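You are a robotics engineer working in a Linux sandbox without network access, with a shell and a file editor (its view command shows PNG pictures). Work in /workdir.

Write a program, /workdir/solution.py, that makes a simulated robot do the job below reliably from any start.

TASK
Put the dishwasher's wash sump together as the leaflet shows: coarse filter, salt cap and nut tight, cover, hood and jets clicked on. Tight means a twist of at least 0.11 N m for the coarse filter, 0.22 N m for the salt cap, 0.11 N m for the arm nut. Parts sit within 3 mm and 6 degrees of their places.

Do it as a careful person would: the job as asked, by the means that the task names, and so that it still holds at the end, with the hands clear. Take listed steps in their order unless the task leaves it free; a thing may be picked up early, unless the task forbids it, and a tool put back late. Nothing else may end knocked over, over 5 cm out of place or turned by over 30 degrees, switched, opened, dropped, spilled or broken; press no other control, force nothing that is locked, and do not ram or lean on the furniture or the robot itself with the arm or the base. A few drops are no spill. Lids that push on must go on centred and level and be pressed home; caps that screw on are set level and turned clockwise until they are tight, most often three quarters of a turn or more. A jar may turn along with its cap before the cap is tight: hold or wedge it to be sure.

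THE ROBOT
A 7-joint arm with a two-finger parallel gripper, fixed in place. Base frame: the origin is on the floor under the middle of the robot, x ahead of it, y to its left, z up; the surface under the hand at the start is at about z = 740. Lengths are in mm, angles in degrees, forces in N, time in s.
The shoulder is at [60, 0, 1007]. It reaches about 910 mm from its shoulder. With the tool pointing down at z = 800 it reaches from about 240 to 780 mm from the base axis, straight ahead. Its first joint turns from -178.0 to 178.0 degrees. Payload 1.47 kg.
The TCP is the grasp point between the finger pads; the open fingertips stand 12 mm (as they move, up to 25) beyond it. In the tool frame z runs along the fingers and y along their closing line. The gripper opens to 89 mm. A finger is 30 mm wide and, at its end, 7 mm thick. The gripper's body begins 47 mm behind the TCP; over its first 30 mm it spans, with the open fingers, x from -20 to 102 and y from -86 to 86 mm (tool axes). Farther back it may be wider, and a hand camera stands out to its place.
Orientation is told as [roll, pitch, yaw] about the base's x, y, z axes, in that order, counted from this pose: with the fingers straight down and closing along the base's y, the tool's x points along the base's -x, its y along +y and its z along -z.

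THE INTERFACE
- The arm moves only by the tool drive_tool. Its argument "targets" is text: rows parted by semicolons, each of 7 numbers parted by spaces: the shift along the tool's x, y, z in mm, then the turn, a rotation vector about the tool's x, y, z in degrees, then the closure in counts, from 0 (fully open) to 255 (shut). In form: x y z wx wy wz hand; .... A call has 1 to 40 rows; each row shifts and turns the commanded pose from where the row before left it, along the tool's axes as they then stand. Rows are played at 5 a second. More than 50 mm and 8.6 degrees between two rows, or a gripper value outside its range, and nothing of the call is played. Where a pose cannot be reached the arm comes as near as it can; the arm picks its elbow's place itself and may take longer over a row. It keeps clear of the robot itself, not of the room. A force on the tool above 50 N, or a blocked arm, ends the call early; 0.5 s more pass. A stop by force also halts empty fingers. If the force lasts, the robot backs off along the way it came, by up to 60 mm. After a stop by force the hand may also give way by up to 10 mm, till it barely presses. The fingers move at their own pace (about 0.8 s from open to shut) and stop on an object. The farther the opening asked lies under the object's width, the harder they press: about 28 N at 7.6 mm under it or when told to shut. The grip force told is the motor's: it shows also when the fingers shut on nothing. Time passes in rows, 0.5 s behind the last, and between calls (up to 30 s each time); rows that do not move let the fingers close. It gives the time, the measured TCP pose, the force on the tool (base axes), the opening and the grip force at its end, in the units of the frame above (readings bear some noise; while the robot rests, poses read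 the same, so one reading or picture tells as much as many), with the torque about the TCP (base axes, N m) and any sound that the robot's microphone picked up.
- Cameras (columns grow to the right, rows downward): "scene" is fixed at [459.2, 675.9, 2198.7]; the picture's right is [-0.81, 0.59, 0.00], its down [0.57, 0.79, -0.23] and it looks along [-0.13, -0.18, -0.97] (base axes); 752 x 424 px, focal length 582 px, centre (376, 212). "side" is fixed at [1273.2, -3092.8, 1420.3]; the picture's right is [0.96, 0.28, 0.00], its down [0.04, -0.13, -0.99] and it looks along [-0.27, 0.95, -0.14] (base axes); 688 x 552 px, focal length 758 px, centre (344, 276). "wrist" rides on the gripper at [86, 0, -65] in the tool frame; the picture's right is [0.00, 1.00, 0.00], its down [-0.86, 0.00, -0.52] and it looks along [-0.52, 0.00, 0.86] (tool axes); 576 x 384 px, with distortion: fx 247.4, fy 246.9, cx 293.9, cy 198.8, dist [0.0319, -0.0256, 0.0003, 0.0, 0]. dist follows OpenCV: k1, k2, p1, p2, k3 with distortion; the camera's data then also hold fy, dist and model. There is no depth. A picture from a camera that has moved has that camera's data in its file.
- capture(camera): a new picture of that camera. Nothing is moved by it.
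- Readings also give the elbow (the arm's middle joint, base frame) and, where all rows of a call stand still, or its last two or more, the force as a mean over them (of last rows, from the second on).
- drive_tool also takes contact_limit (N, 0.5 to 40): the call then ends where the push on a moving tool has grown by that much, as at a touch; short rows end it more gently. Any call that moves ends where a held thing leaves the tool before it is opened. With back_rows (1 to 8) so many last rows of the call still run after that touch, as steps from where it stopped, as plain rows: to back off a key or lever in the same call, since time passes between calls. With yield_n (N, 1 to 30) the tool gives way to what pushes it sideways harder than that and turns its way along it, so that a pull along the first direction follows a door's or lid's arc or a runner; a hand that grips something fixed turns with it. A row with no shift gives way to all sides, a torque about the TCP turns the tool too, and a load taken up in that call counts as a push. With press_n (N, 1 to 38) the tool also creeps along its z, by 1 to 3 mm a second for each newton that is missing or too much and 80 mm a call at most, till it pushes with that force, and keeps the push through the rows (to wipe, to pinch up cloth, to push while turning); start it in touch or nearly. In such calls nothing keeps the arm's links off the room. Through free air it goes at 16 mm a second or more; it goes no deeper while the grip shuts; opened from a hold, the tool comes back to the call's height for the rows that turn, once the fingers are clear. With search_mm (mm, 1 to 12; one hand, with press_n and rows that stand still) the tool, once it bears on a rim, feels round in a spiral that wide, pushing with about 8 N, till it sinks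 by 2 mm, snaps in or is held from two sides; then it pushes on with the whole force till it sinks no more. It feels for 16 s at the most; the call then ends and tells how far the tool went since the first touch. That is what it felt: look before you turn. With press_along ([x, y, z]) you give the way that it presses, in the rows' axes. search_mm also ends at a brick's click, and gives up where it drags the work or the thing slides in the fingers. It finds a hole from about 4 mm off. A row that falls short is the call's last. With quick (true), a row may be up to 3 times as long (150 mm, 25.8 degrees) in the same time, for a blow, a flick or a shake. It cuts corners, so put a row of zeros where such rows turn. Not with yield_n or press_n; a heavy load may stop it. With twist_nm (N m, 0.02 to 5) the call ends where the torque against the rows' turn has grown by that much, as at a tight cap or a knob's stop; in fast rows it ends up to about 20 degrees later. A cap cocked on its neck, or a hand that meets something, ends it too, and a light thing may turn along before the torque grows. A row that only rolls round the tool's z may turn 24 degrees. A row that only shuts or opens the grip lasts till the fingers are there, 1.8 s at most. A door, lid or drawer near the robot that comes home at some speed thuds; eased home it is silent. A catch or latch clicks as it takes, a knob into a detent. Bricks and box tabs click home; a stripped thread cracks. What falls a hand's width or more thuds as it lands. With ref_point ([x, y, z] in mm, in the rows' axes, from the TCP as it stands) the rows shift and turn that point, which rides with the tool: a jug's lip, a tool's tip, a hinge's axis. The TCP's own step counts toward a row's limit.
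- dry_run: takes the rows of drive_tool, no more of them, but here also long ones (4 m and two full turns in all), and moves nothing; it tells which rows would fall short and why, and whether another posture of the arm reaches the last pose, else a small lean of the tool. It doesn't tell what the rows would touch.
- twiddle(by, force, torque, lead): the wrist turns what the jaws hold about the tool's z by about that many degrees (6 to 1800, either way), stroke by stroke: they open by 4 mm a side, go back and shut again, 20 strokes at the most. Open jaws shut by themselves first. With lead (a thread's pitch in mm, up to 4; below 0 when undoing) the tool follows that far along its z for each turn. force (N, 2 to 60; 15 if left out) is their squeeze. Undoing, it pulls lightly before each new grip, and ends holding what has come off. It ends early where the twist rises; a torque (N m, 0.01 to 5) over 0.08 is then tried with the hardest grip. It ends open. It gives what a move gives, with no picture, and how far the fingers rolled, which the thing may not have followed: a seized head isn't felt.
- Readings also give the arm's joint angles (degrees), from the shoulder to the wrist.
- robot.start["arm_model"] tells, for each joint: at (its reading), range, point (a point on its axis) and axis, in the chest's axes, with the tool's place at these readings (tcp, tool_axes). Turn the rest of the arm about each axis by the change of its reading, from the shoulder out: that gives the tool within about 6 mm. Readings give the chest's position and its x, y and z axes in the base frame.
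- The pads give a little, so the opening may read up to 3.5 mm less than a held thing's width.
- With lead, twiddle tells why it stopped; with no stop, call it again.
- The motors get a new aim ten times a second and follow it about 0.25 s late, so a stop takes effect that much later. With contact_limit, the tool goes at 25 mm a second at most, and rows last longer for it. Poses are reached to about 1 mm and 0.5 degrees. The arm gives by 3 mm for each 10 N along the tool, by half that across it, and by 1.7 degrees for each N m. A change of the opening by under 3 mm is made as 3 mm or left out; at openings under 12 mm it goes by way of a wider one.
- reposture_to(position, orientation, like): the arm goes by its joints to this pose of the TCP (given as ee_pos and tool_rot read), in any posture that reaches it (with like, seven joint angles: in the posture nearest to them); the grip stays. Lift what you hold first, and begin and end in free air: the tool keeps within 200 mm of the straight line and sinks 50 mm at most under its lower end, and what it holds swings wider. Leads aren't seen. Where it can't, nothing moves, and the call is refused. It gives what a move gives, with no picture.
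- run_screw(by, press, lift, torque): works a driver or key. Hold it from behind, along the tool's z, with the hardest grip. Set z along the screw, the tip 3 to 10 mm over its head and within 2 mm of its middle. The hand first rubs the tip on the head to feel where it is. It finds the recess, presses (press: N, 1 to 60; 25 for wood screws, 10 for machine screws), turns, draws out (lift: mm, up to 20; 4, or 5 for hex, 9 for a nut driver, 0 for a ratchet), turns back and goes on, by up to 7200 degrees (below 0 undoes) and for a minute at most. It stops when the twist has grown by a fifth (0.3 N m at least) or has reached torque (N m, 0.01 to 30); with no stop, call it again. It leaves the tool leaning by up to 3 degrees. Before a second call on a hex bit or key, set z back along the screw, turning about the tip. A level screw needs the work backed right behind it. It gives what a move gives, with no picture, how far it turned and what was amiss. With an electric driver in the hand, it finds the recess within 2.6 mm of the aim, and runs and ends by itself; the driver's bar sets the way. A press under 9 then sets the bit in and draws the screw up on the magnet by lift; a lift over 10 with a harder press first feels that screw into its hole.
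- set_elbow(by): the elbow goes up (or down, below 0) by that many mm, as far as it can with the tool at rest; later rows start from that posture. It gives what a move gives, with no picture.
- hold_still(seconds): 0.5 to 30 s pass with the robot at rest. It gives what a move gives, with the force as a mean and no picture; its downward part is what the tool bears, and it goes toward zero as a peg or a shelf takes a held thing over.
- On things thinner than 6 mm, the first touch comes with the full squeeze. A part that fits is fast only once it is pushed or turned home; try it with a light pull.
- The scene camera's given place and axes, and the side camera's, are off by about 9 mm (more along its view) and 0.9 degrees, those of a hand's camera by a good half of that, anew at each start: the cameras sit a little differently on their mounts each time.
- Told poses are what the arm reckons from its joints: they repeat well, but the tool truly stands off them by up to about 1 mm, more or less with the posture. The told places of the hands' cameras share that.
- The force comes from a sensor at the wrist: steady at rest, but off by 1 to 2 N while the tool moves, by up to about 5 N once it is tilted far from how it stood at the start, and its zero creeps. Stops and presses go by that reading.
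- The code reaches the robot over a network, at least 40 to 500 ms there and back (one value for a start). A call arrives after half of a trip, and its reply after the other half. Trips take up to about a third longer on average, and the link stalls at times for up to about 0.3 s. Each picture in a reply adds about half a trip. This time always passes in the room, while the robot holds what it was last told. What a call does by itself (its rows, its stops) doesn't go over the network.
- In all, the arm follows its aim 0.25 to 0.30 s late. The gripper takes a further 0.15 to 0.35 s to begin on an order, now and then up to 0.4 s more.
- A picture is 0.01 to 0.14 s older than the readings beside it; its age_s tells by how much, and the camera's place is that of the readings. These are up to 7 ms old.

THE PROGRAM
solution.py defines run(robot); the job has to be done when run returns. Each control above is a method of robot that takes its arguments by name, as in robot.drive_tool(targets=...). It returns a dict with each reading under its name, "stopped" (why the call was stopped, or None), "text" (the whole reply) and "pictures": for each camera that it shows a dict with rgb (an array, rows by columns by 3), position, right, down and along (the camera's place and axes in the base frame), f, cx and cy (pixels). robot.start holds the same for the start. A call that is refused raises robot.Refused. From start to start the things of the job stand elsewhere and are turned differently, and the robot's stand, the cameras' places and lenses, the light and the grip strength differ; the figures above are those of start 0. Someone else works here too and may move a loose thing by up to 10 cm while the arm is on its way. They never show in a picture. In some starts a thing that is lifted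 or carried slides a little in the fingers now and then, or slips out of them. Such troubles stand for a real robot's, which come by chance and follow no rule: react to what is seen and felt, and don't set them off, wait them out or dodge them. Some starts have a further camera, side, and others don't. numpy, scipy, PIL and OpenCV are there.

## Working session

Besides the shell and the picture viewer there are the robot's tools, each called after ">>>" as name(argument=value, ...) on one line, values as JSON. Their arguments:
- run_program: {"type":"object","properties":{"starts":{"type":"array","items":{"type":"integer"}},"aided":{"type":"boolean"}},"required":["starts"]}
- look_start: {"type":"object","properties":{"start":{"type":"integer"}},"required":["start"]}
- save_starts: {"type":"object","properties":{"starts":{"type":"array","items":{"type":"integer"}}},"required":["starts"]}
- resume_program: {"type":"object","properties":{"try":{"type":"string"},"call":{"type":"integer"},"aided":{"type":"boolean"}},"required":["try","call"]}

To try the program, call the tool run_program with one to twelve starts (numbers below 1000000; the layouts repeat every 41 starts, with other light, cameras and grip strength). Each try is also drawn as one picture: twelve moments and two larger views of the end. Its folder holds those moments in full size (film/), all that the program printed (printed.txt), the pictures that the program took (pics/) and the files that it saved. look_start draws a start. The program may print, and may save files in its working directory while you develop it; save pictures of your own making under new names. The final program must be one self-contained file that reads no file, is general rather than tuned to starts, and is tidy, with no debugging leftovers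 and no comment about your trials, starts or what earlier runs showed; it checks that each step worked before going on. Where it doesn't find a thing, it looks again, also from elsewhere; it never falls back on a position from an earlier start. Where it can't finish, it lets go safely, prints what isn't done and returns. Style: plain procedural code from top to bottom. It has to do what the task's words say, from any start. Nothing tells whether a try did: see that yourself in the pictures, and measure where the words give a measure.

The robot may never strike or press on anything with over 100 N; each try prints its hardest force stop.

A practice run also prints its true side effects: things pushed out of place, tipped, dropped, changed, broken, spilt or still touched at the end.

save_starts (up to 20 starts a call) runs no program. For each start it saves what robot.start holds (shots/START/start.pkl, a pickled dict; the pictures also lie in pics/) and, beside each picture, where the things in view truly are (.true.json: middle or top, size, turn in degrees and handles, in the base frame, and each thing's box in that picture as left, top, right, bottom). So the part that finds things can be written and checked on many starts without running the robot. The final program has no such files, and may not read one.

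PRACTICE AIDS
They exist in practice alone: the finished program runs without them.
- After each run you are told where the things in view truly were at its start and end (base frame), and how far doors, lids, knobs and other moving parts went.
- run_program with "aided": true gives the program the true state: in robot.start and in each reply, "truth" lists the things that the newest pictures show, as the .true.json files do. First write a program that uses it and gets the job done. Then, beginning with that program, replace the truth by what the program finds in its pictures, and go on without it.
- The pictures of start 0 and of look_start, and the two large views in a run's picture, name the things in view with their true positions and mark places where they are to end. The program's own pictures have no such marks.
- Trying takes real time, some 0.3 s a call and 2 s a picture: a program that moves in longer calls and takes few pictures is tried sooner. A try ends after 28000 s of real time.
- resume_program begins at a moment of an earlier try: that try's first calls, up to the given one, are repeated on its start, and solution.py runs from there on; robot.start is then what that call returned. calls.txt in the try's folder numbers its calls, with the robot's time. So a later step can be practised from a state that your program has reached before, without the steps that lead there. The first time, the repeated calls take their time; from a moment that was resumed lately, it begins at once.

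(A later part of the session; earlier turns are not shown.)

>>> run_program(starts=[161,162,163,164,165,166,167,168,169,200])

```text
start 161: the program ran to its end; ended at 966 s after 584 calls; force stops 0; side effects: none; picture: runs/062_start161/film.png
truly, at the start (base frame, mm): fine filter middle [688.0, 452.0, 763.0], turned -27.0 degrees; filter plate middle [464.0, 356.0, 749.0], turned 90.0 degrees; pump impeller middle [630.0, 293.0, 757.0], turned 174.0 degrees; pump seal middle [637.0, -111.0, 751.0], turned -76.0 degrees; check valve middle [358.0, -22.0, 756.0], turned 74.0 degrees; salt seal middle [554.0, -131.0, 751.0], turned -76.0 degrees; bearing ring middle [482.0, -149.0, 751.0], turned -76.0 degrees; spray arm middle [359.0, 166.0, 752.0], turned -91.0 degrees; coarse filter middle [561.0, 391.0, 764.0], turned 4.0 degrees; pump cover middle [336.0, 382.0, 753.0], turned 59.0 degrees; valve hood middle [658.0, 3.0, 754.0], turned -46.0 degrees; salt cap middle [422.0, -35.0, 750.0], turned -144.0 degrees; arm nut middle [312.0, -58.0, 749.0], turned 106.0 degrees; spray jet middle [332.0, -161.0, 748.0], turned 141.0 degrees; spray jet middle [377.0, -162.0, 748.0], turned -130.0 degrees; spray jet middle [636.0, 176.0, 748.0], turned 136.0 degrees
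truly, at the end (base frame, mm): fine filter middle [503.0, 213.0, 775.0], turned 67.0 degrees; filter plate middle [503.0, 214.0, 788.0], turned 74.0 degrees; pump seal middle [458.0, 134.0, 764.0], turned -113.0 degrees; spray arm middle [537.0, 143.0, 840.0], turned -90.0 degrees; coarse filter middle [503.0, 214.0, 786.0], turned 6.0 degrees; pump cover middle [459.0, 133.0, 779.0], turned 0.0 degrees; valve hood middle [455.0, 76.0, 775.0], turned -17.0 degrees; salt cap middle [541.0, 84.0, 780.0], turned -120.0 degrees; arm nut middle [537.0, 143.0, 856.0], turned -173.0 degrees; spray jet middle [536.0, 271.0, 852.0], turned -167.0 degrees; spray jet middle [538.0, 15.0, 852.0], turned -123.0 degrees; spray jet middle [537.0, 215.0, 852.0], turned -61.0 degrees; sump leaflet middle [814.0, 178.0, 873.0], turned -91.0 degrees; ring rest middle [560.0, -129.0, 744.0], turned -76.0 degrees
The coarse filter is tight: 0.18 N m after 350 degrees.
The salt cap is tight: 0.48 N m after 724 degrees.
The arm nut is tight: 0.19 N m after 2151 degrees.
The sump is put together.

start 162: the program ran to its end; ended at 940 s after 584 calls; force stops 0; side effects: none; picture: runs/062_start162/film.png
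truly, at the start (base frame, mm): fine filter middle [472.0, 194.0, 763.0], turned 31.0 degrees; filter plate middle [324.0, 176.0, 749.0], turned 175.0 degrees; pump impeller middle [465.0, 117.0, 757.0], turned 102.0 degrees; pump seal middle [591.0, -305.0, 751.0], turned -91.0 degrees; check valve middle [366.0, -52.0, 756.0], turned 174.0 degrees; salt seal middle [506.0, -304.0, 751.0], turned -91.0 degrees; bearing ring middle [431.0, -303.0, 751.0], turned -91.0 degrees; spray arm middle [309.0, -42.0, 752.0], turned -87.0 degrees; coarse filter middle [580.0, -130.0, 764.0], turned -164.0 degrees; pump cover middle [356.0, 275.0, 753.0], turned 93.0 degrees; valve hood middle [311.0, -343.0, 754.0], turned 164.0 degrees; salt cap middle [423.0, -215.0, 750.0], turned 112.0 degrees; arm nut middle [381.0, -366.0, 749.0], turned -174.0 degrees; spray jet middle [457.0, -371.0, 748.0], turned -68.0 degrees; spray jet middle [356.0, -287.0, 748.0], turned -101.0 degrees; spray jet middle [290.0, -224.0, 748.0], turned 67.0 degrees
truly, at the end (base frame, mm): fine filter middle [453.0, 14.0, 775.0], turned 111.0 degrees; filter plate middle [454.0, 14.0, 788.0], turned 147.0 degrees; pump seal middle [409.0, -67.0, 764.0], turned -99.0 degrees; check valve middle [405.0, -124.0, 768.0], turned 84.0 degrees; spray arm middle [487.0, -57.0, 840.0], turned -89.0 degrees; coarse filter middle [453.0, 14.0, 786.0], turned -133.0 degrees; pump cover middle [409.0, -67.0, 779.0], turned 55.0 degrees; valve hood middle [405.0, -124.0, 775.0], turned -142.0 degrees; salt cap middle [491.0, -116.0, 780.0], turned 143.0 degrees; arm nut middle [487.0, -57.0, 856.0], turned -125.0 degrees; spray jet middle [486.0, 15.0, 852.0], turned 115.0 degrees; spray jet middle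 [486.0, 71.0, 852.0], turned -57.0 degrees; spray jet middle [488.0, -185.0, 852.0], turned 82.0 degrees; sump leaflet middle [742.0, -107.0, 873.0], turned -93.0 degrees; ring rest middle [512.0, -304.0, 744.0], turned -89.0 degrees
The coarse filter is tight: 0.19 N m after 353 degrees.
The salt cap is tight: 0.40 N m after 724 degrees.
The arm nut is tight: 0.26 N m after 2162 degrees.
The sump is put together.

start 163: the program ran to its end; ended at 1262 s after 671 calls; force stops 0; side effects: none; picture: runs/062_start163/film.png
truly, at the start (base frame, mm): fine filter middle [375.0, 628.0, 763.0], turned 100.0 degrees; filter plate middle [199.0, 537.0, 749.0], turned 129.0 degrees; pump impeller middle [625.0, 425.0, 757.0], turned -28.0 degrees; pump seal middle [681.0, 266.0, 751.0], turned -35.0 degrees; check valve middle [563.0, 66.0, 756.0], turned -92.0 degrees; salt seal middle [632.0, 196.0, 751.0], turned -35.0 degrees; bearing ring middle [589.0, 135.0, 751.0], turned -35.0 degrees; spray arm middle [318.0, 347.0, 752.0], turned -40.0 degrees; coarse filter middle [523.0, 514.0, 764.0], turned -17.0 degrees; pump cover middle [332.0, 493.0, 753.0], turned 56.0 degrees; valve hood middle [698.0, 169.0, 754.0], turned 55.0 degrees; salt cap middle [570.0, 264.0, 750.0], turned -27.0 degrees; arm nut middle [517.0, 223.0, 749.0], turned -114.0 degrees; spray jet middle [828.0, 372.0, 748.0], turned 146.0 degrees; spray jet middle [724.0, 211.0, 748.0], turned 33.0 degrees; spray jet middle [615.0, 342.0, 748.0], turned -52.0 degrees
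truly, at the end (base frame, mm): fine filter middle [416.0, 436.0, 775.0], turned -166.0 degrees; filter plate middle [416.0, 436.0, 788.0], turned 103.0 degrees; pump seal middle [443.0, 348.0, 764.0], turned -51.0 degrees; salt seal middle [535.0, 371.0, 768.0], turned 45.0 degrees; spray arm middle [491.0, 410.0, 840.0], turned -44.0 degrees; coarse filter middle [416.0, 436.0, 786.0], turned -3.0 degrees; pump cover middle [443.0, 348.0, 779.0], turned 15.0 degrees; valve hood middle [480.0, 305.0, 775.0], turned -145.0 degrees; salt cap middle [535.0, 371.0, 780.0], turned -14.0 degrees; arm nut middle [491.0, 410.0, 856.0], turned 133.0 degrees; spray jet middle [399.0, 499.0, 852.0], turned 120.0 degrees; spray jet middle [583.0, 321.0, 852.0], turned 32.0 degrees; spray jet middle [439.0, 460.0, 852.0], turned 155.0 degrees; ring rest middle [636.0, 202.0, 744.0], turned -35.0 degrees
Trying again: the fine filter slipped out of the fingers.
The coarse filter is tight: 0.19 N m after 352 degrees.
The salt cap is tight: 0.34 N m after 724 degrees.
The arm nut is tight: 0.19 N m after 2155 degrees.
The sump is put together.

start 164: the program ran to its end; ended at 1056 s after 570 calls; force stops 0; side effects: none; picture: runs/062_start164/film.png
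truly, at the start (base frame, mm): fine filter middle [147.0, 696.0, 763.0], turned -27.0 degrees; filter plate middle [34.0, 564.0, 749.0], turned 130.0 degrees; pump impeller middle [377.0, 557.0, 757.0], turned 38.0 degrees; pump seal middle [518.0, 267.0, 751.0], turned -51.0 degrees; check valve middle [414.0, 356.0, 756.0], turned -11.0 degrees; salt seal middle [452.0, 213.0, 751.0], turned -51.0 degrees; bearing ring middle [394.0, 166.0, 751.0], turned -51.0 degrees; spray arm middle [228.0, 336.0, 752.0], turned -44.0 degrees; coarse filter middle [239.0, 670.0, 764.0], turned -100.0 degrees; pump cover middle [163.0, 588.0, 753.0], turned -156.0 degrees; valve hood middle [366.0, 311.0, 754.0], turned -21.0 degrees; salt cap middle [507.0, 415.0, 750.0], turned -49.0 degrees; arm nut middle [478.0, 338.0, 749.0], turned -85.0 degrees; spray jet middle [232.0, 419.0, 748.0], turned -170.0 degrees; spray jet middle [231.0, 265.0, 748.0], turned -151.0 degrees; spray jet middle [489.0, 161.0, 748.0], turned -172.0 degrees
truly, at the end (base frame, mm): fine filter middle [275.0, 507.0, 775.0], turned 63.0 degrees; filter plate middle [275.0, 508.0, 788.0], turned 108.0 degrees; salt seal middle [393.0, 442.0, 768.0], turned -66.0 degrees; spray arm middle [350.0, 481.0, 840.0], turned -45.0 degrees; coarse filter middle [275.0, 507.0, 786.0], turned -92.0 degrees; pump cover middle [301.0, 419.0, 779.0], turned 165.0 degrees; valve hood middle [339.0, 375.0, 775.0], turned -3.0 degrees; salt cap middle [394.0, 442.0, 780.0], turned -51.0 degrees; arm nut middle [349.0, 481.0, 856.0], turned -141.0 degrees; spray jet middle [258.0, 571.0, 852.0], turned 98.0 degrees; spray jet middle [298.0, 531.0, 852.0], turned 17.0 degrees; spray jet middle [441.0, 391.0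, 852.0], turned -178.0 degrees; ring rest middle [456.0, 218.0, 744.0], turned -51.0 degrees; sump leaflet middle [494.0, 684.0, 873.0], turned -46.0 degrees; prong tip middle [506.0, 127.0, 749.0], turned -45.0 degrees; prong tip middle [471.0, 92.0, 749.0], turned -45.0 degrees
The coarse filter is tight: 0.18 N m after 350 degrees.
The salt cap is tight: 0.34 N m after 750 degrees.
The arm nut is tight: 0.20 N m after 2415 degrees.
The sump is put together.

start 165: the program ran to its end; ended at 1047 s after 619 calls; force stops 0; side effects: none; picture: runs/062_start165/film.png
truly, at the start (base frame, mm): fine filter middle [293.0, 705.0, 763.0], turned 156.0 degrees; filter plate middle [155.0, 549.0, 749.0], turned 87.0 degrees; pump impeller middle [334.0, 641.0, 757.0], turned -24.0 degrees; pump seal middle [577.0, 339.0, 751.0], turned -44.0 degrees; check valve middle [526.0, 119.0, 756.0], turned 81.0 degrees; salt seal middle [518.0, 278.0, 751.0], turned -44.0 degrees; bearing ring middle [466.0, 224.0, 751.0], turned -44.0 degrees; spray arm middle [334.0, 343.0, 752.0], turned -41.0 degrees; coarse filter middle [430.0, 597.0, 764.0], turned 24.0 degrees; pump cover middle [238.0, 652.0, 753.0], turned 52.0 degrees; valve hood middle [702.0, 355.0, 754.0], turned 69.0 degrees; salt cap middle [524.0, 513.0, 750.0], turned 124.0 degrees; arm nut middle [683.0, 252.0, 749.0], turned -104.0 degrees; spray jet middle [627.0, 260.0, 748.0], turned 141.0 degrees; spray jet middle [443.0, 168.0, 748.0], turned -161.0 degrees; spray jet middle [175.0, 433.0, 748.0], turned 50.0 degrees
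truly, at the end (base frame, mm): fine filter middle [381.0, 471.0, 775.0], turned -115.0 degrees; filter plate middle [381.0, 472.0, 788.0], turned 67.0 degrees; pump seal middle [407.0, 383.0, 764.0], turned -49.0 degrees; salt seal middle [500.0, 407.0, 768.0], turned -45.0 degrees; spray arm middle [456.0, 445.0, 840.0], turned -45.0 degrees; coarse filter middle [381.0, 472.0, 786.0], turned 40.0 degrees; pump cover middle [407.0, 383.0, 779.0], turned 8.0 degrees; valve hood middle [445.0, 340.0, 775.0], turned 107.0 degrees; salt cap middle [500.0, 407.0, 780.0], turned -170.0 degrees; arm nut middle [455.0, 445.0, 856.0], turned -32.0 degrees; spray jet middle [405.0, 496.0, 852.0], turned 13.0 degrees; spray jet middle [546.0, 354.0, 852.0], turned -131.0 degrees; spray jet middle [366.0, 536.0, 852.0], turned 31.0 degrees; ring rest middle [520.0, 278.0, 744.0], turned -44.0 degrees
The coarse filter is tight: 0.18 N m after 350 degrees.
The salt cap is tight: 0.40 N m after 722 degrees.
The arm nut is tight: 0.19 N m after 2149 degrees.
The sump is put together.

start 166: the program ran to its end; ended at 1293 s after 770 calls; force stops 0; side effects: none; picture: runs/062_start166/film.png
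truly, at the start (base frame, mm): fine filter middle [158.0, 590.0, 763.0], turned 118.0 degrees; filter plate middle [32.0, 567.0, 749.0], turned 31.0 degrees; pump impeller middle [94.0, 642.0, 757.0], turned 31.0 degrees; pump seal middle [548.0, 368.0, 751.0], turned -41.0 degrees; check valve middle [391.0, 141.0, 756.0], turned 152.0 degrees; salt seal middle [492.0, 304.0, 751.0], turned -41.0 degrees; bearing ring middle [442.0, 248.0, 751.0], turned -41.0 degrees; spray arm middle [224.0, 369.0, 752.0], turned -44.0 degrees; coarse filter middle [226.0, 762.0, 764.0], turned -98.0 degrees; pump cover middle [278.0, 674.0, 753.0], turned -176.0 degrees; valve hood middle [392.0, 323.0, 754.0], turned -61.0 degrees; salt cap middle [645.0, 380.0, 750.0], turned 117.0 degrees; arm nut middle [436.0, 168.0, 749.0], turned -8.0 degrees; spray jet middle [353.0, 221.0, 748.0], turned -35.0 degrees; spray jet middle [194.0, 330.0, 748.0], turned 112.0 degrees; spray jet middle [470.0, 214.0, 748.0], turned 46.0 degrees
truly, at the end (base frame, mm): fine filter middle [275.0, 507.0, 775.0], turned -152.0 degrees; filter plate middle [274.0, 507.0, 788.0], turned 5.0 degrees; pump impeller middle [302.0, 419.0, 769.0], turned -11.0 degrees; salt seal middle [393.0, 442.0, 768.0], turned -40.0 degrees; spray arm middle [349.0, 480.0, 840.0], turned -44.0 degrees; coarse filter middle [275.0, 507.0, 786.0], turned -145.0 degrees; pump cover middle [301.0, 419.0, 779.0], turned 152.0 degrees; valve hood middle [339.0, 375.0, 775.0], turned -31.0 degrees; salt cap middle [394.0, 442.0, 780.0], turned 146.0 degrees; arm nut middle [349.0, 481.0, 856.0], turned 68.0 degrees; spray jet middle [258.0, 570.0, 852.0], turned -8.0 degrees; spray jet middle [441.0, 391.0,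 852.0], turned 79.0 degrees; spray jet middle [298.0, 531.0, 852.0], turned -116.0 degrees; ring rest middle [495.0, 308.0, 744.0], turned -41.0 degrees; sump leaflet middle [515.0, 660.0, 873.0], turned -48.0 degrees; prong tip middle [506.0, 127.0, 749.0], turned -45.0 degrees
The coarse filter is tight: 0.19 N m after 353 degrees.
Trying again: the salt seal slipped out of the fingers.
Trying again: the fingers missed the salt seal.
Trying again: the fingers missed the salt seal.
The salt cap is tight: 0.38 N m after 724 degrees.
The arm nut is tight: 0.19 N m after 2157 degrees.
The sump is put together.

start 167: the program ran to its end; ended at 1006 s after 599 calls; force stops 0; side effects: none; picture: runs/062_start167/film.png
truly, at the start (base frame, mm): fine filter middle [505.0, 311.0, 763.0], turned -55.0 degrees; filter plate middle [326.0, 304.0, 749.0], turned -65.0 degrees; pump impeller middle [432.0, 370.0, 757.0], turned -79.0 degrees; pump seal middle [590.0, -213.0, 751.0], turned -95.0 degrees; check valve middle [270.0, -271.0, 756.0], turned -31.0 degrees; salt seal middle [506.0, -206.0, 751.0], turned -95.0 degrees; bearing ring middle [431.0, -200.0, 751.0], turned -95.0 degrees; spray arm middle [286.0, 47.0, 752.0], turned -88.0 degrees; coarse filter middle [565.0, 226.0, 764.0], turned -146.0 degrees; pump cover middle [624.0, 340.0, 753.0], turned 133.0 degrees; valve hood middle [370.0, -147.0, 754.0], turned -148.0 degrees; salt cap middle [573.0, -87.0, 750.0], turned -105.0 degrees; arm nut middle [449.0, -271.0, 749.0], turned 22.0 degrees; spray jet middle [338.0, 9.0, 748.0], turned 106.0 degrees; spray jet middle [265.0, -150.0, 748.0], turned -167.0 degrees; spray jet middle [403.0, -89.0, 748.0], turned -168.0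 degrees
truly, at the end (base frame, mm): fine filter middle [453.0, 114.0, 775.0], turned 25.0 degrees; filter plate middle [453.0, 114.0, 788.0], turned -99.0 degrees; pump impeller middle [409.0, 34.0, 769.0], turned -104.0 degrees; pump seal middle [409.0, 33.0, 764.0], turned -109.0 degrees; spray arm middle [487.0, 43.0, 840.0], turned -89.0 degrees; coarse filter middle [453.0, 114.0, 786.0], turned -146.0 degrees; pump cover middle [409.0, 33.0, 779.0], turned 87.0 degrees; valve hood middle [405.0, -24.0, 775.0], turned -105.0 degrees; salt cap middle [491.0, -16.0, 780.0], turned -88.0 degrees; arm nut middle [487.0, 43.0, 856.0], turned 73.0 degrees; spray jet middle [486.0, 171.0, 852.0], turned 135.0 degrees; spray jet middle [486.0, 115.0, 852.0], turned 41.0 degrees; spray jet middle [489.0, -85.0, 852.0], turned -172.0 degrees; sump leaflet middle [760.0, 65.0, 873.0], turned -97.0 degrees; ring rest middle [510.0, -206.0, 744.0], turned -95.0 degrees
The coarse filter is tight: 0.19 N m after 355 degrees.
The salt cap is tight: 0.47 N m after 730 degrees.
The arm nut is tight: 0.19 N m after 2151 degrees.
The sump is put together.

start 168: the program ran to its end; ended at 1041 s after 635 calls; force stops 0; side effects: none; picture: runs/062_start168/film.png
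truly, at the start (base frame, mm): fine filter middle [302.0, 571.0, 763.0], turned 173.0 degrees; filter plate middle [22.0, 519.0, 749.0], turned -121.0 degrees; pump impeller middle [161.0, 493.0, 757.0], turned 169.0 degrees; pump seal middle [570.0, 305.0, 751.0], turned -33.0 degrees; check valve middle [453.0, 62.0, 756.0], turned 71.0 degrees; salt seal middle [523.0, 234.0, 751.0], turned -33.0 degrees; bearing ring middle [482.0, 171.0, 751.0], turned -33.0 degrees; spray arm middle [170.0, 316.0, 752.0], turned -50.0 degrees; coarse filter middle [355.0, 493.0, 764.0], turned -76.0 degrees; pump cover middle [139.0, 601.0, 753.0], turned -67.0 degrees; valve hood middle [378.0, 218.0, 754.0], turned -113.0 degrees; salt cap middle [316.0, 158.0, 750.0], turned -28.0 degrees; arm nut middle [646.0, 263.0, 749.0], turned -130.0 degrees; spray jet middle [562.0, 173.0, 748.0], turned 13.0 degrees; spray jet middle [420.0, 292.0, 748.0], turned -7.0 degrees; spray jet middle [406.0, 145.0, 748.0], turned -98.0 degrees
truly, at the end (base frame, mm): filter plate middle [276.0, 437.0, 788.0], turned -175.0 degrees; pump impeller middle [301.0, 348.0, 769.0], turned 125.0 degrees; pump seal middle [301.0, 348.0, 764.0], turned -67.0 degrees; spray arm middle [350.0, 410.0, 840.0], turned -44.0 degrees; coarse filter middle [275.0, 436.0, 786.0], turned -114.0 degrees; pump cover middle [301.0, 348.0, 779.0], turned -121.0 degrees; valve hood middle [339.0, 305.0, 775.0], turned -71.0 degrees; salt cap middle [394.0, 371.0, 780.0], turned 5.0 degrees; arm nut middle [349.0, 410.0, 856.0], turned 48.0 degrees; spray jet middle [258.0, 499.0, 852.0], turned -164.0 degrees; spray jet middle [442.0, 321.0, 852.0], turned 94.0 degrees; spray jet middle [298.0, 460.0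, 852.0], turned 106.0 degrees; sump leaflet middle [479.0, 618.0, 873.0], turned -47.0 degrees; ring rest middle [527.0, 240.0, 744.0], turned -33.0 degrees
The coarse filter is tight: 0.19 N m after 354 degrees.
The salt cap is tight: 0.38 N m after 726 degrees.
The arm nut is tight: 0.19 N m after 2151 degrees.
The sump is put together.

start 169: the program ran to its end; ended at 1045 s after 615 calls; force stops 0; side effects: none; picture: runs/062_start169/film.png
truly, at the start (base frame, mm): fine filter middle [246.0, 666.0, 763.0], turned 109.0 degrees; filter plate middle [96.0, 497.0, 749.0], turned 40.0 degrees; pump seal middle [588.0, 270.0, 751.0], turned -57.0 degrees; check valve middle [555.0, 406.0, 756.0], turned -4.0 degrees; salt seal middle [516.0, 224.0, 751.0], turned -57.0 degrees; bearing ring middle [453.0, 183.0, 751.0], turned -57.0 degrees; spray arm middle [289.0, 296.0, 752.0], turned -45.0 degrees; coarse filter middle [444.0, 490.0, 764.0], turned -36.0 degrees; pump cover middle [357.0, 590.0, 753.0], turned 66.0 degrees; valve hood middle [752.0, 308.0, 754.0], turned -72.0 degrees; salt cap middle [582.0, 138.0, 750.0], turned -49.0 degrees; arm nut middle [631.0, 322.0, 749.0], turned -92.0 degrees; spray jet middle [433.0, 248.0, 748.0], turned -155.0 degrees; spray jet middle [674.0, 259.0, 748.0], turned -143.0 degrees; prong tip middle [542.0, 21.0, 749.0], turned -45.0 degrees; plate hoop middle [656.0, 62.0, 798.0], turned 45.0 degrees
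truly, at the end (base frame, mm): fine filter middle [346.0, 436.0, 775.0], turned -155.0 degrees; filter plate middle [345.0, 437.0, 788.0], turned 16.0 degrees; spray arm middle [420.0, 410.0, 840.0], turned -45.0 degrees; coarse filter middle [346.0, 436.0, 786.0], turned 3.0 degrees; pump cover middle [372.0, 348.0, 779.0], turned 33.0 degrees; valve hood middle [409.0, 305.0, 775.0], turned -111.0 degrees; salt cap middle [465.0, 371.0, 780.0], turned 179.0 degrees; arm nut middle [420.0, 410.0, 856.0], turned -4.0 degrees; spray jet middle [329.0, 500.0, 852.0], turned 37.0 degrees; spray jet middle [511.0, 320.0, 852.0], turned -165.0 degrees; spray jet middle [369.0, 461.0, 852.0], turned 48.0 degrees; ring rest middle [520.0, 227.0, 744.0], turned -57.0 degrees; sump leaflet middle [608.0, 615.0, 873.0], turned -41.0 degrees
The coarse filter is tight: 0.19 N m after 353 degrees.
The salt cap is tight: 0.43 N m after 729 degrees.
The arm nut is tight: 0.19 N m after 2160 degrees.
The sump is put together.

start 200: the program ran to its end; ended at 1256 s after 670 calls; force stops 0; side effects: none; picture: runs/062_start200/film.png
truly, at the start (base frame, mm): fine filter middle [505.0, 175.0, 763.0], turned 34.0 degrees; filter plate middle [322.0, 243.0, 749.0], turned -104.0 degrees; pump impeller middle [580.0, 147.0, 757.0], turned 85.0 degrees; pump seal middle [593.0, -245.0, 751.0], turned -98.0 degrees; check valve middle [262.0, 22.0, 756.0], turned -4.0 degrees; salt seal middle [509.0, -233.0, 751.0], turned -98.0 degrees; bearing ring middle [435.0, -222.0, 751.0], turned -98.0 degrees; spray arm middle [313.0, 5.0, 752.0], turned -90.0 degrees; coarse filter middle [564.0, 50.0, 764.0], turned 111.0 degrees; pump cover middle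 [539.0, 270.0, 753.0], turned -98.0 degrees; valve hood middle [573.0, -126.0, 754.0], turned 23.0 degrees; salt cap middle [461.0, -314.0, 750.0], turned -87.0 degrees; arm nut middle [338.0, -315.0, 749.0], turned -93.0 degrees; spray jet middle [271.0, -253.0, 748.0], turned 47.0 degrees; spray jet middle [365.0, 48.0, 748.0], turned 143.0 degrees; spray jet middle [300.0, -196.0, 748.0], turned 37.0 degrees
truly, at the end (base frame, mm): fine filter middle [453.0, 64.0, 775.0], turned 122.0 degrees; filter plate middle [454.0, 65.0, 788.0], turned -140.0 degrees; pump seal middle [409.0, -17.0, 764.0], turned -46.0 degrees; spray arm middle [487.0, -7.0, 840.0], turned -90.0 degrees; coarse filter middle [453.0, 64.0, 786.0], turned 124.0 degrees; pump cover middle [409.0, -17.0, 779.0], turned -152.0 degrees; valve hood middle [405.0, -74.0, 775.0], turned 44.0 degrees; salt cap middle [491.0, -66.0, 780.0], turned 126.0 degrees; arm nut middle [487.0, -7.0, 856.0], turned 160.0 degrees; spray jet middle [487.0, 65.0, 852.0], turned -102.0 degrees; spray jet middle [486.0, 121.0, 852.0], turned 124.0 degrees; spray jet middle [488.0, -135.0, 852.0], turned 46.0 degrees; sump leaflet middle [725.0, 131.0, 873.0], turned -89.0 degrees; ring rest middle [515.0, -234.0, 744.0], turned -99.0 degrees
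The coarse filter is tight: 0.19 N m after 353 degrees.
The salt cap is tight: 0.39 N m after 740 degrees.
The arm nut is tight: 0.19 N m after 2174 degrees.
The sump is put together.
```

```bash
cd /workdir; ls runs/062_start166/film; cat > y19.py <<'E'
import sys, cv2, glob, json, numpy as np
ims=[]
for s in sys.argv[2:]:
    f=cv2.imread(f'runs/{sys.argv[1]}_start{s}/film.png'); im=cv2.resize(f[600:1000,660:1260],(480,320),interpolation=cv2.INTER_AREA)
    cv2.putText(im,s,(5,25),0,0.9,(0,0,255),2); ims.append(im)
while len(ims)%4: ims.append(ims[0]*0)
cv2.imwrite('m.png',np.vstack([np.hstack(ims[i:i+4]) for i in range(0,len(ims),4)]))
E
python y19.py 062 161 162 163 164 165 166 167 168 169 200; cat runs/062_start166/pics/000_wrist.json | head -c 500
```

```text
00_0s.png
01_67s.png
02_91s.png
03_164s.png
04_240s.png
05_339s.png
06_419s.png
07_583s.png
08_800s.png
09_1040s.png
10_1154s.png
11_1293s.png
{"position": [-40.1, 429.5, 1199.5], "right": [-0.0012, 1.0, -0.0013], "down": [0.8565, 0.0017, 0.5161], "along": [0.5161, -0.0005, -0.8565], "f": 247.4, "cx": 293.9, "cy": 198.8, "fy": 246.9, "dist": [0.0319, -0.0256, 0.0003, 0.0, 0], "model": "radial", "age_s": 0.096}
```

View /workdir/m.png

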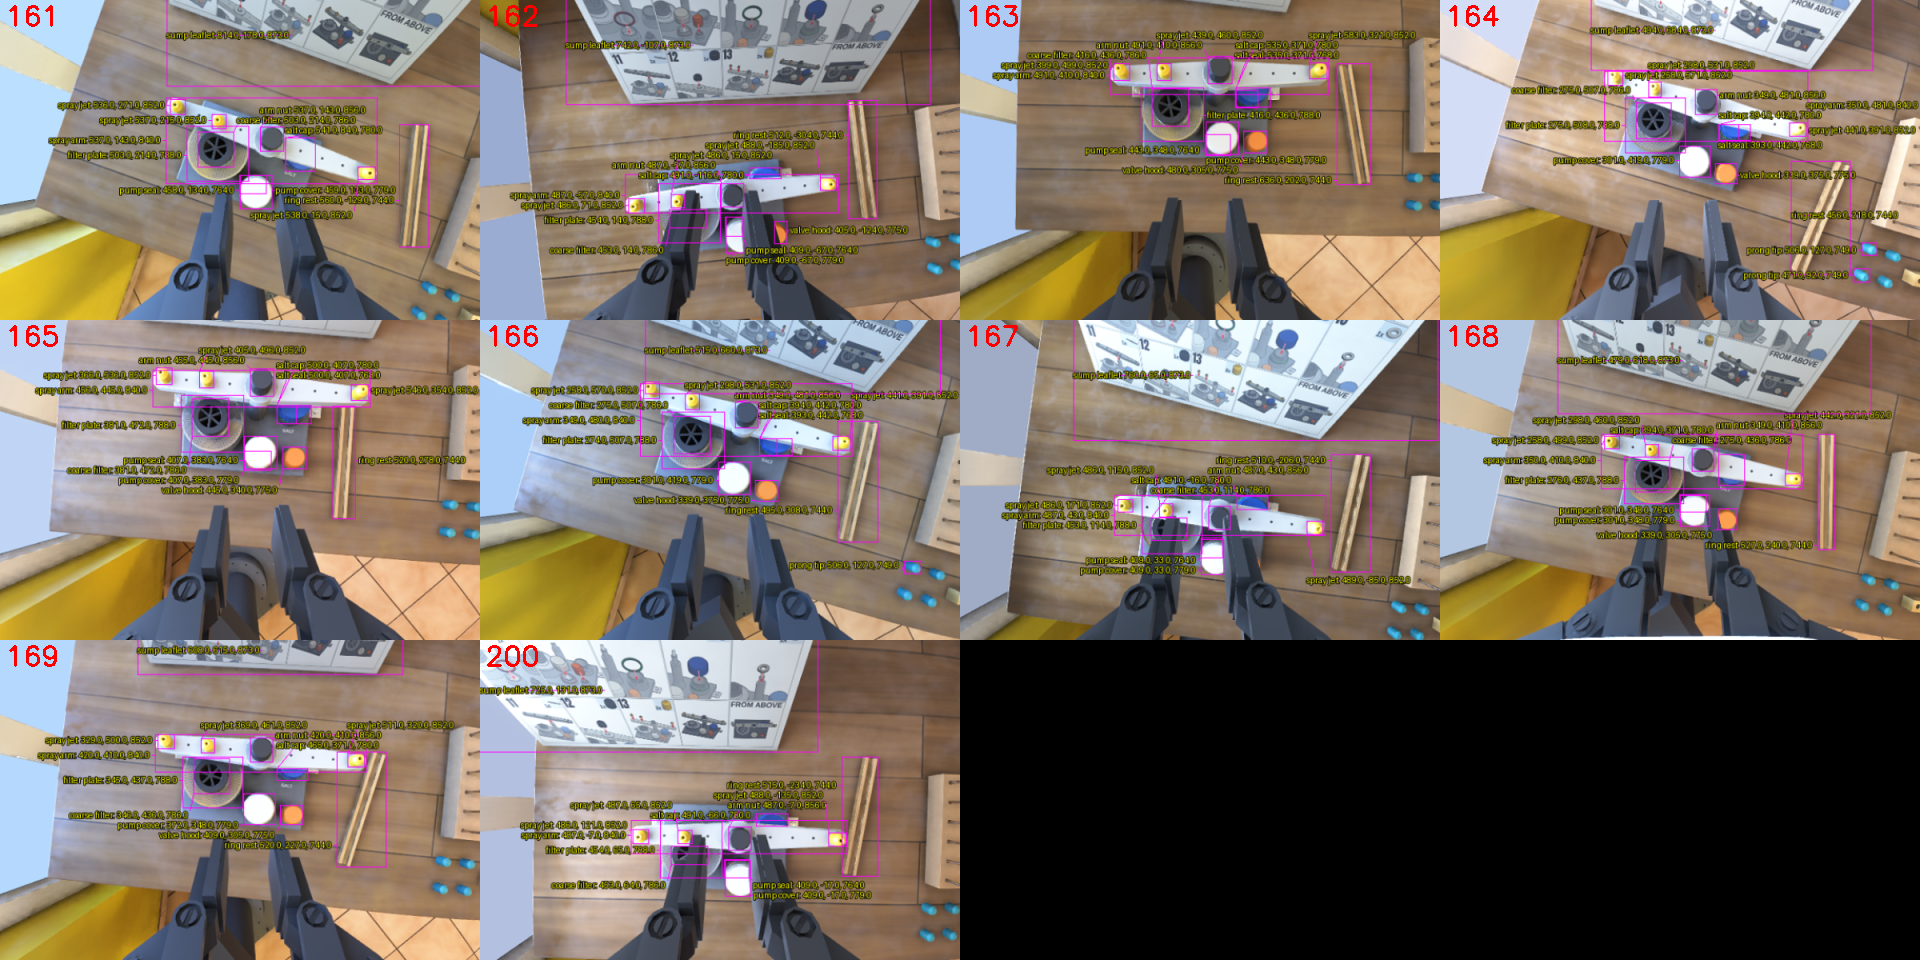

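```bash
cd /workdir; cmp solution.py old/final_062.py && echo same; wc -l solution.py; python lint.py; ls
```

```text
same
2099 solution.py
unused globals ['run']
long []
ba2.pkl
ba2.py
c0.log
c1.log
c2.log
cache
d0.log
d1.log
e20.py
e21.py
e30.py
e31.py
e33.py
e40.py
e41.py
e42.py
e43.py
e44.py
e45.py
e46.py
e47.py
ed.py
f.sh
final.py
fit3.pkl
lint.py
m.png
m0.png
m1.png
mk.sh
mont.py
mos.py
off.py
old
p1.py
p2.py
p3.py
pics
prof.py
runs
s115.pkl
s35.pkl
s35b.pkl
sc.py
sh.py
sheet37.py
shots
solution.py
src
start0
t1.py
t2.py
t3.py
v
x1.py
x2.py
x3.py
x4.py
y1.py
y10.py
y11.py
y12.py
y13.py
y14.py
y15.py
y16.py
y17.py
y18.py
y19.py
y2.py
y3.py
y4.py
y5.py
y6.py
y7.py
y8.py
y9.py
```

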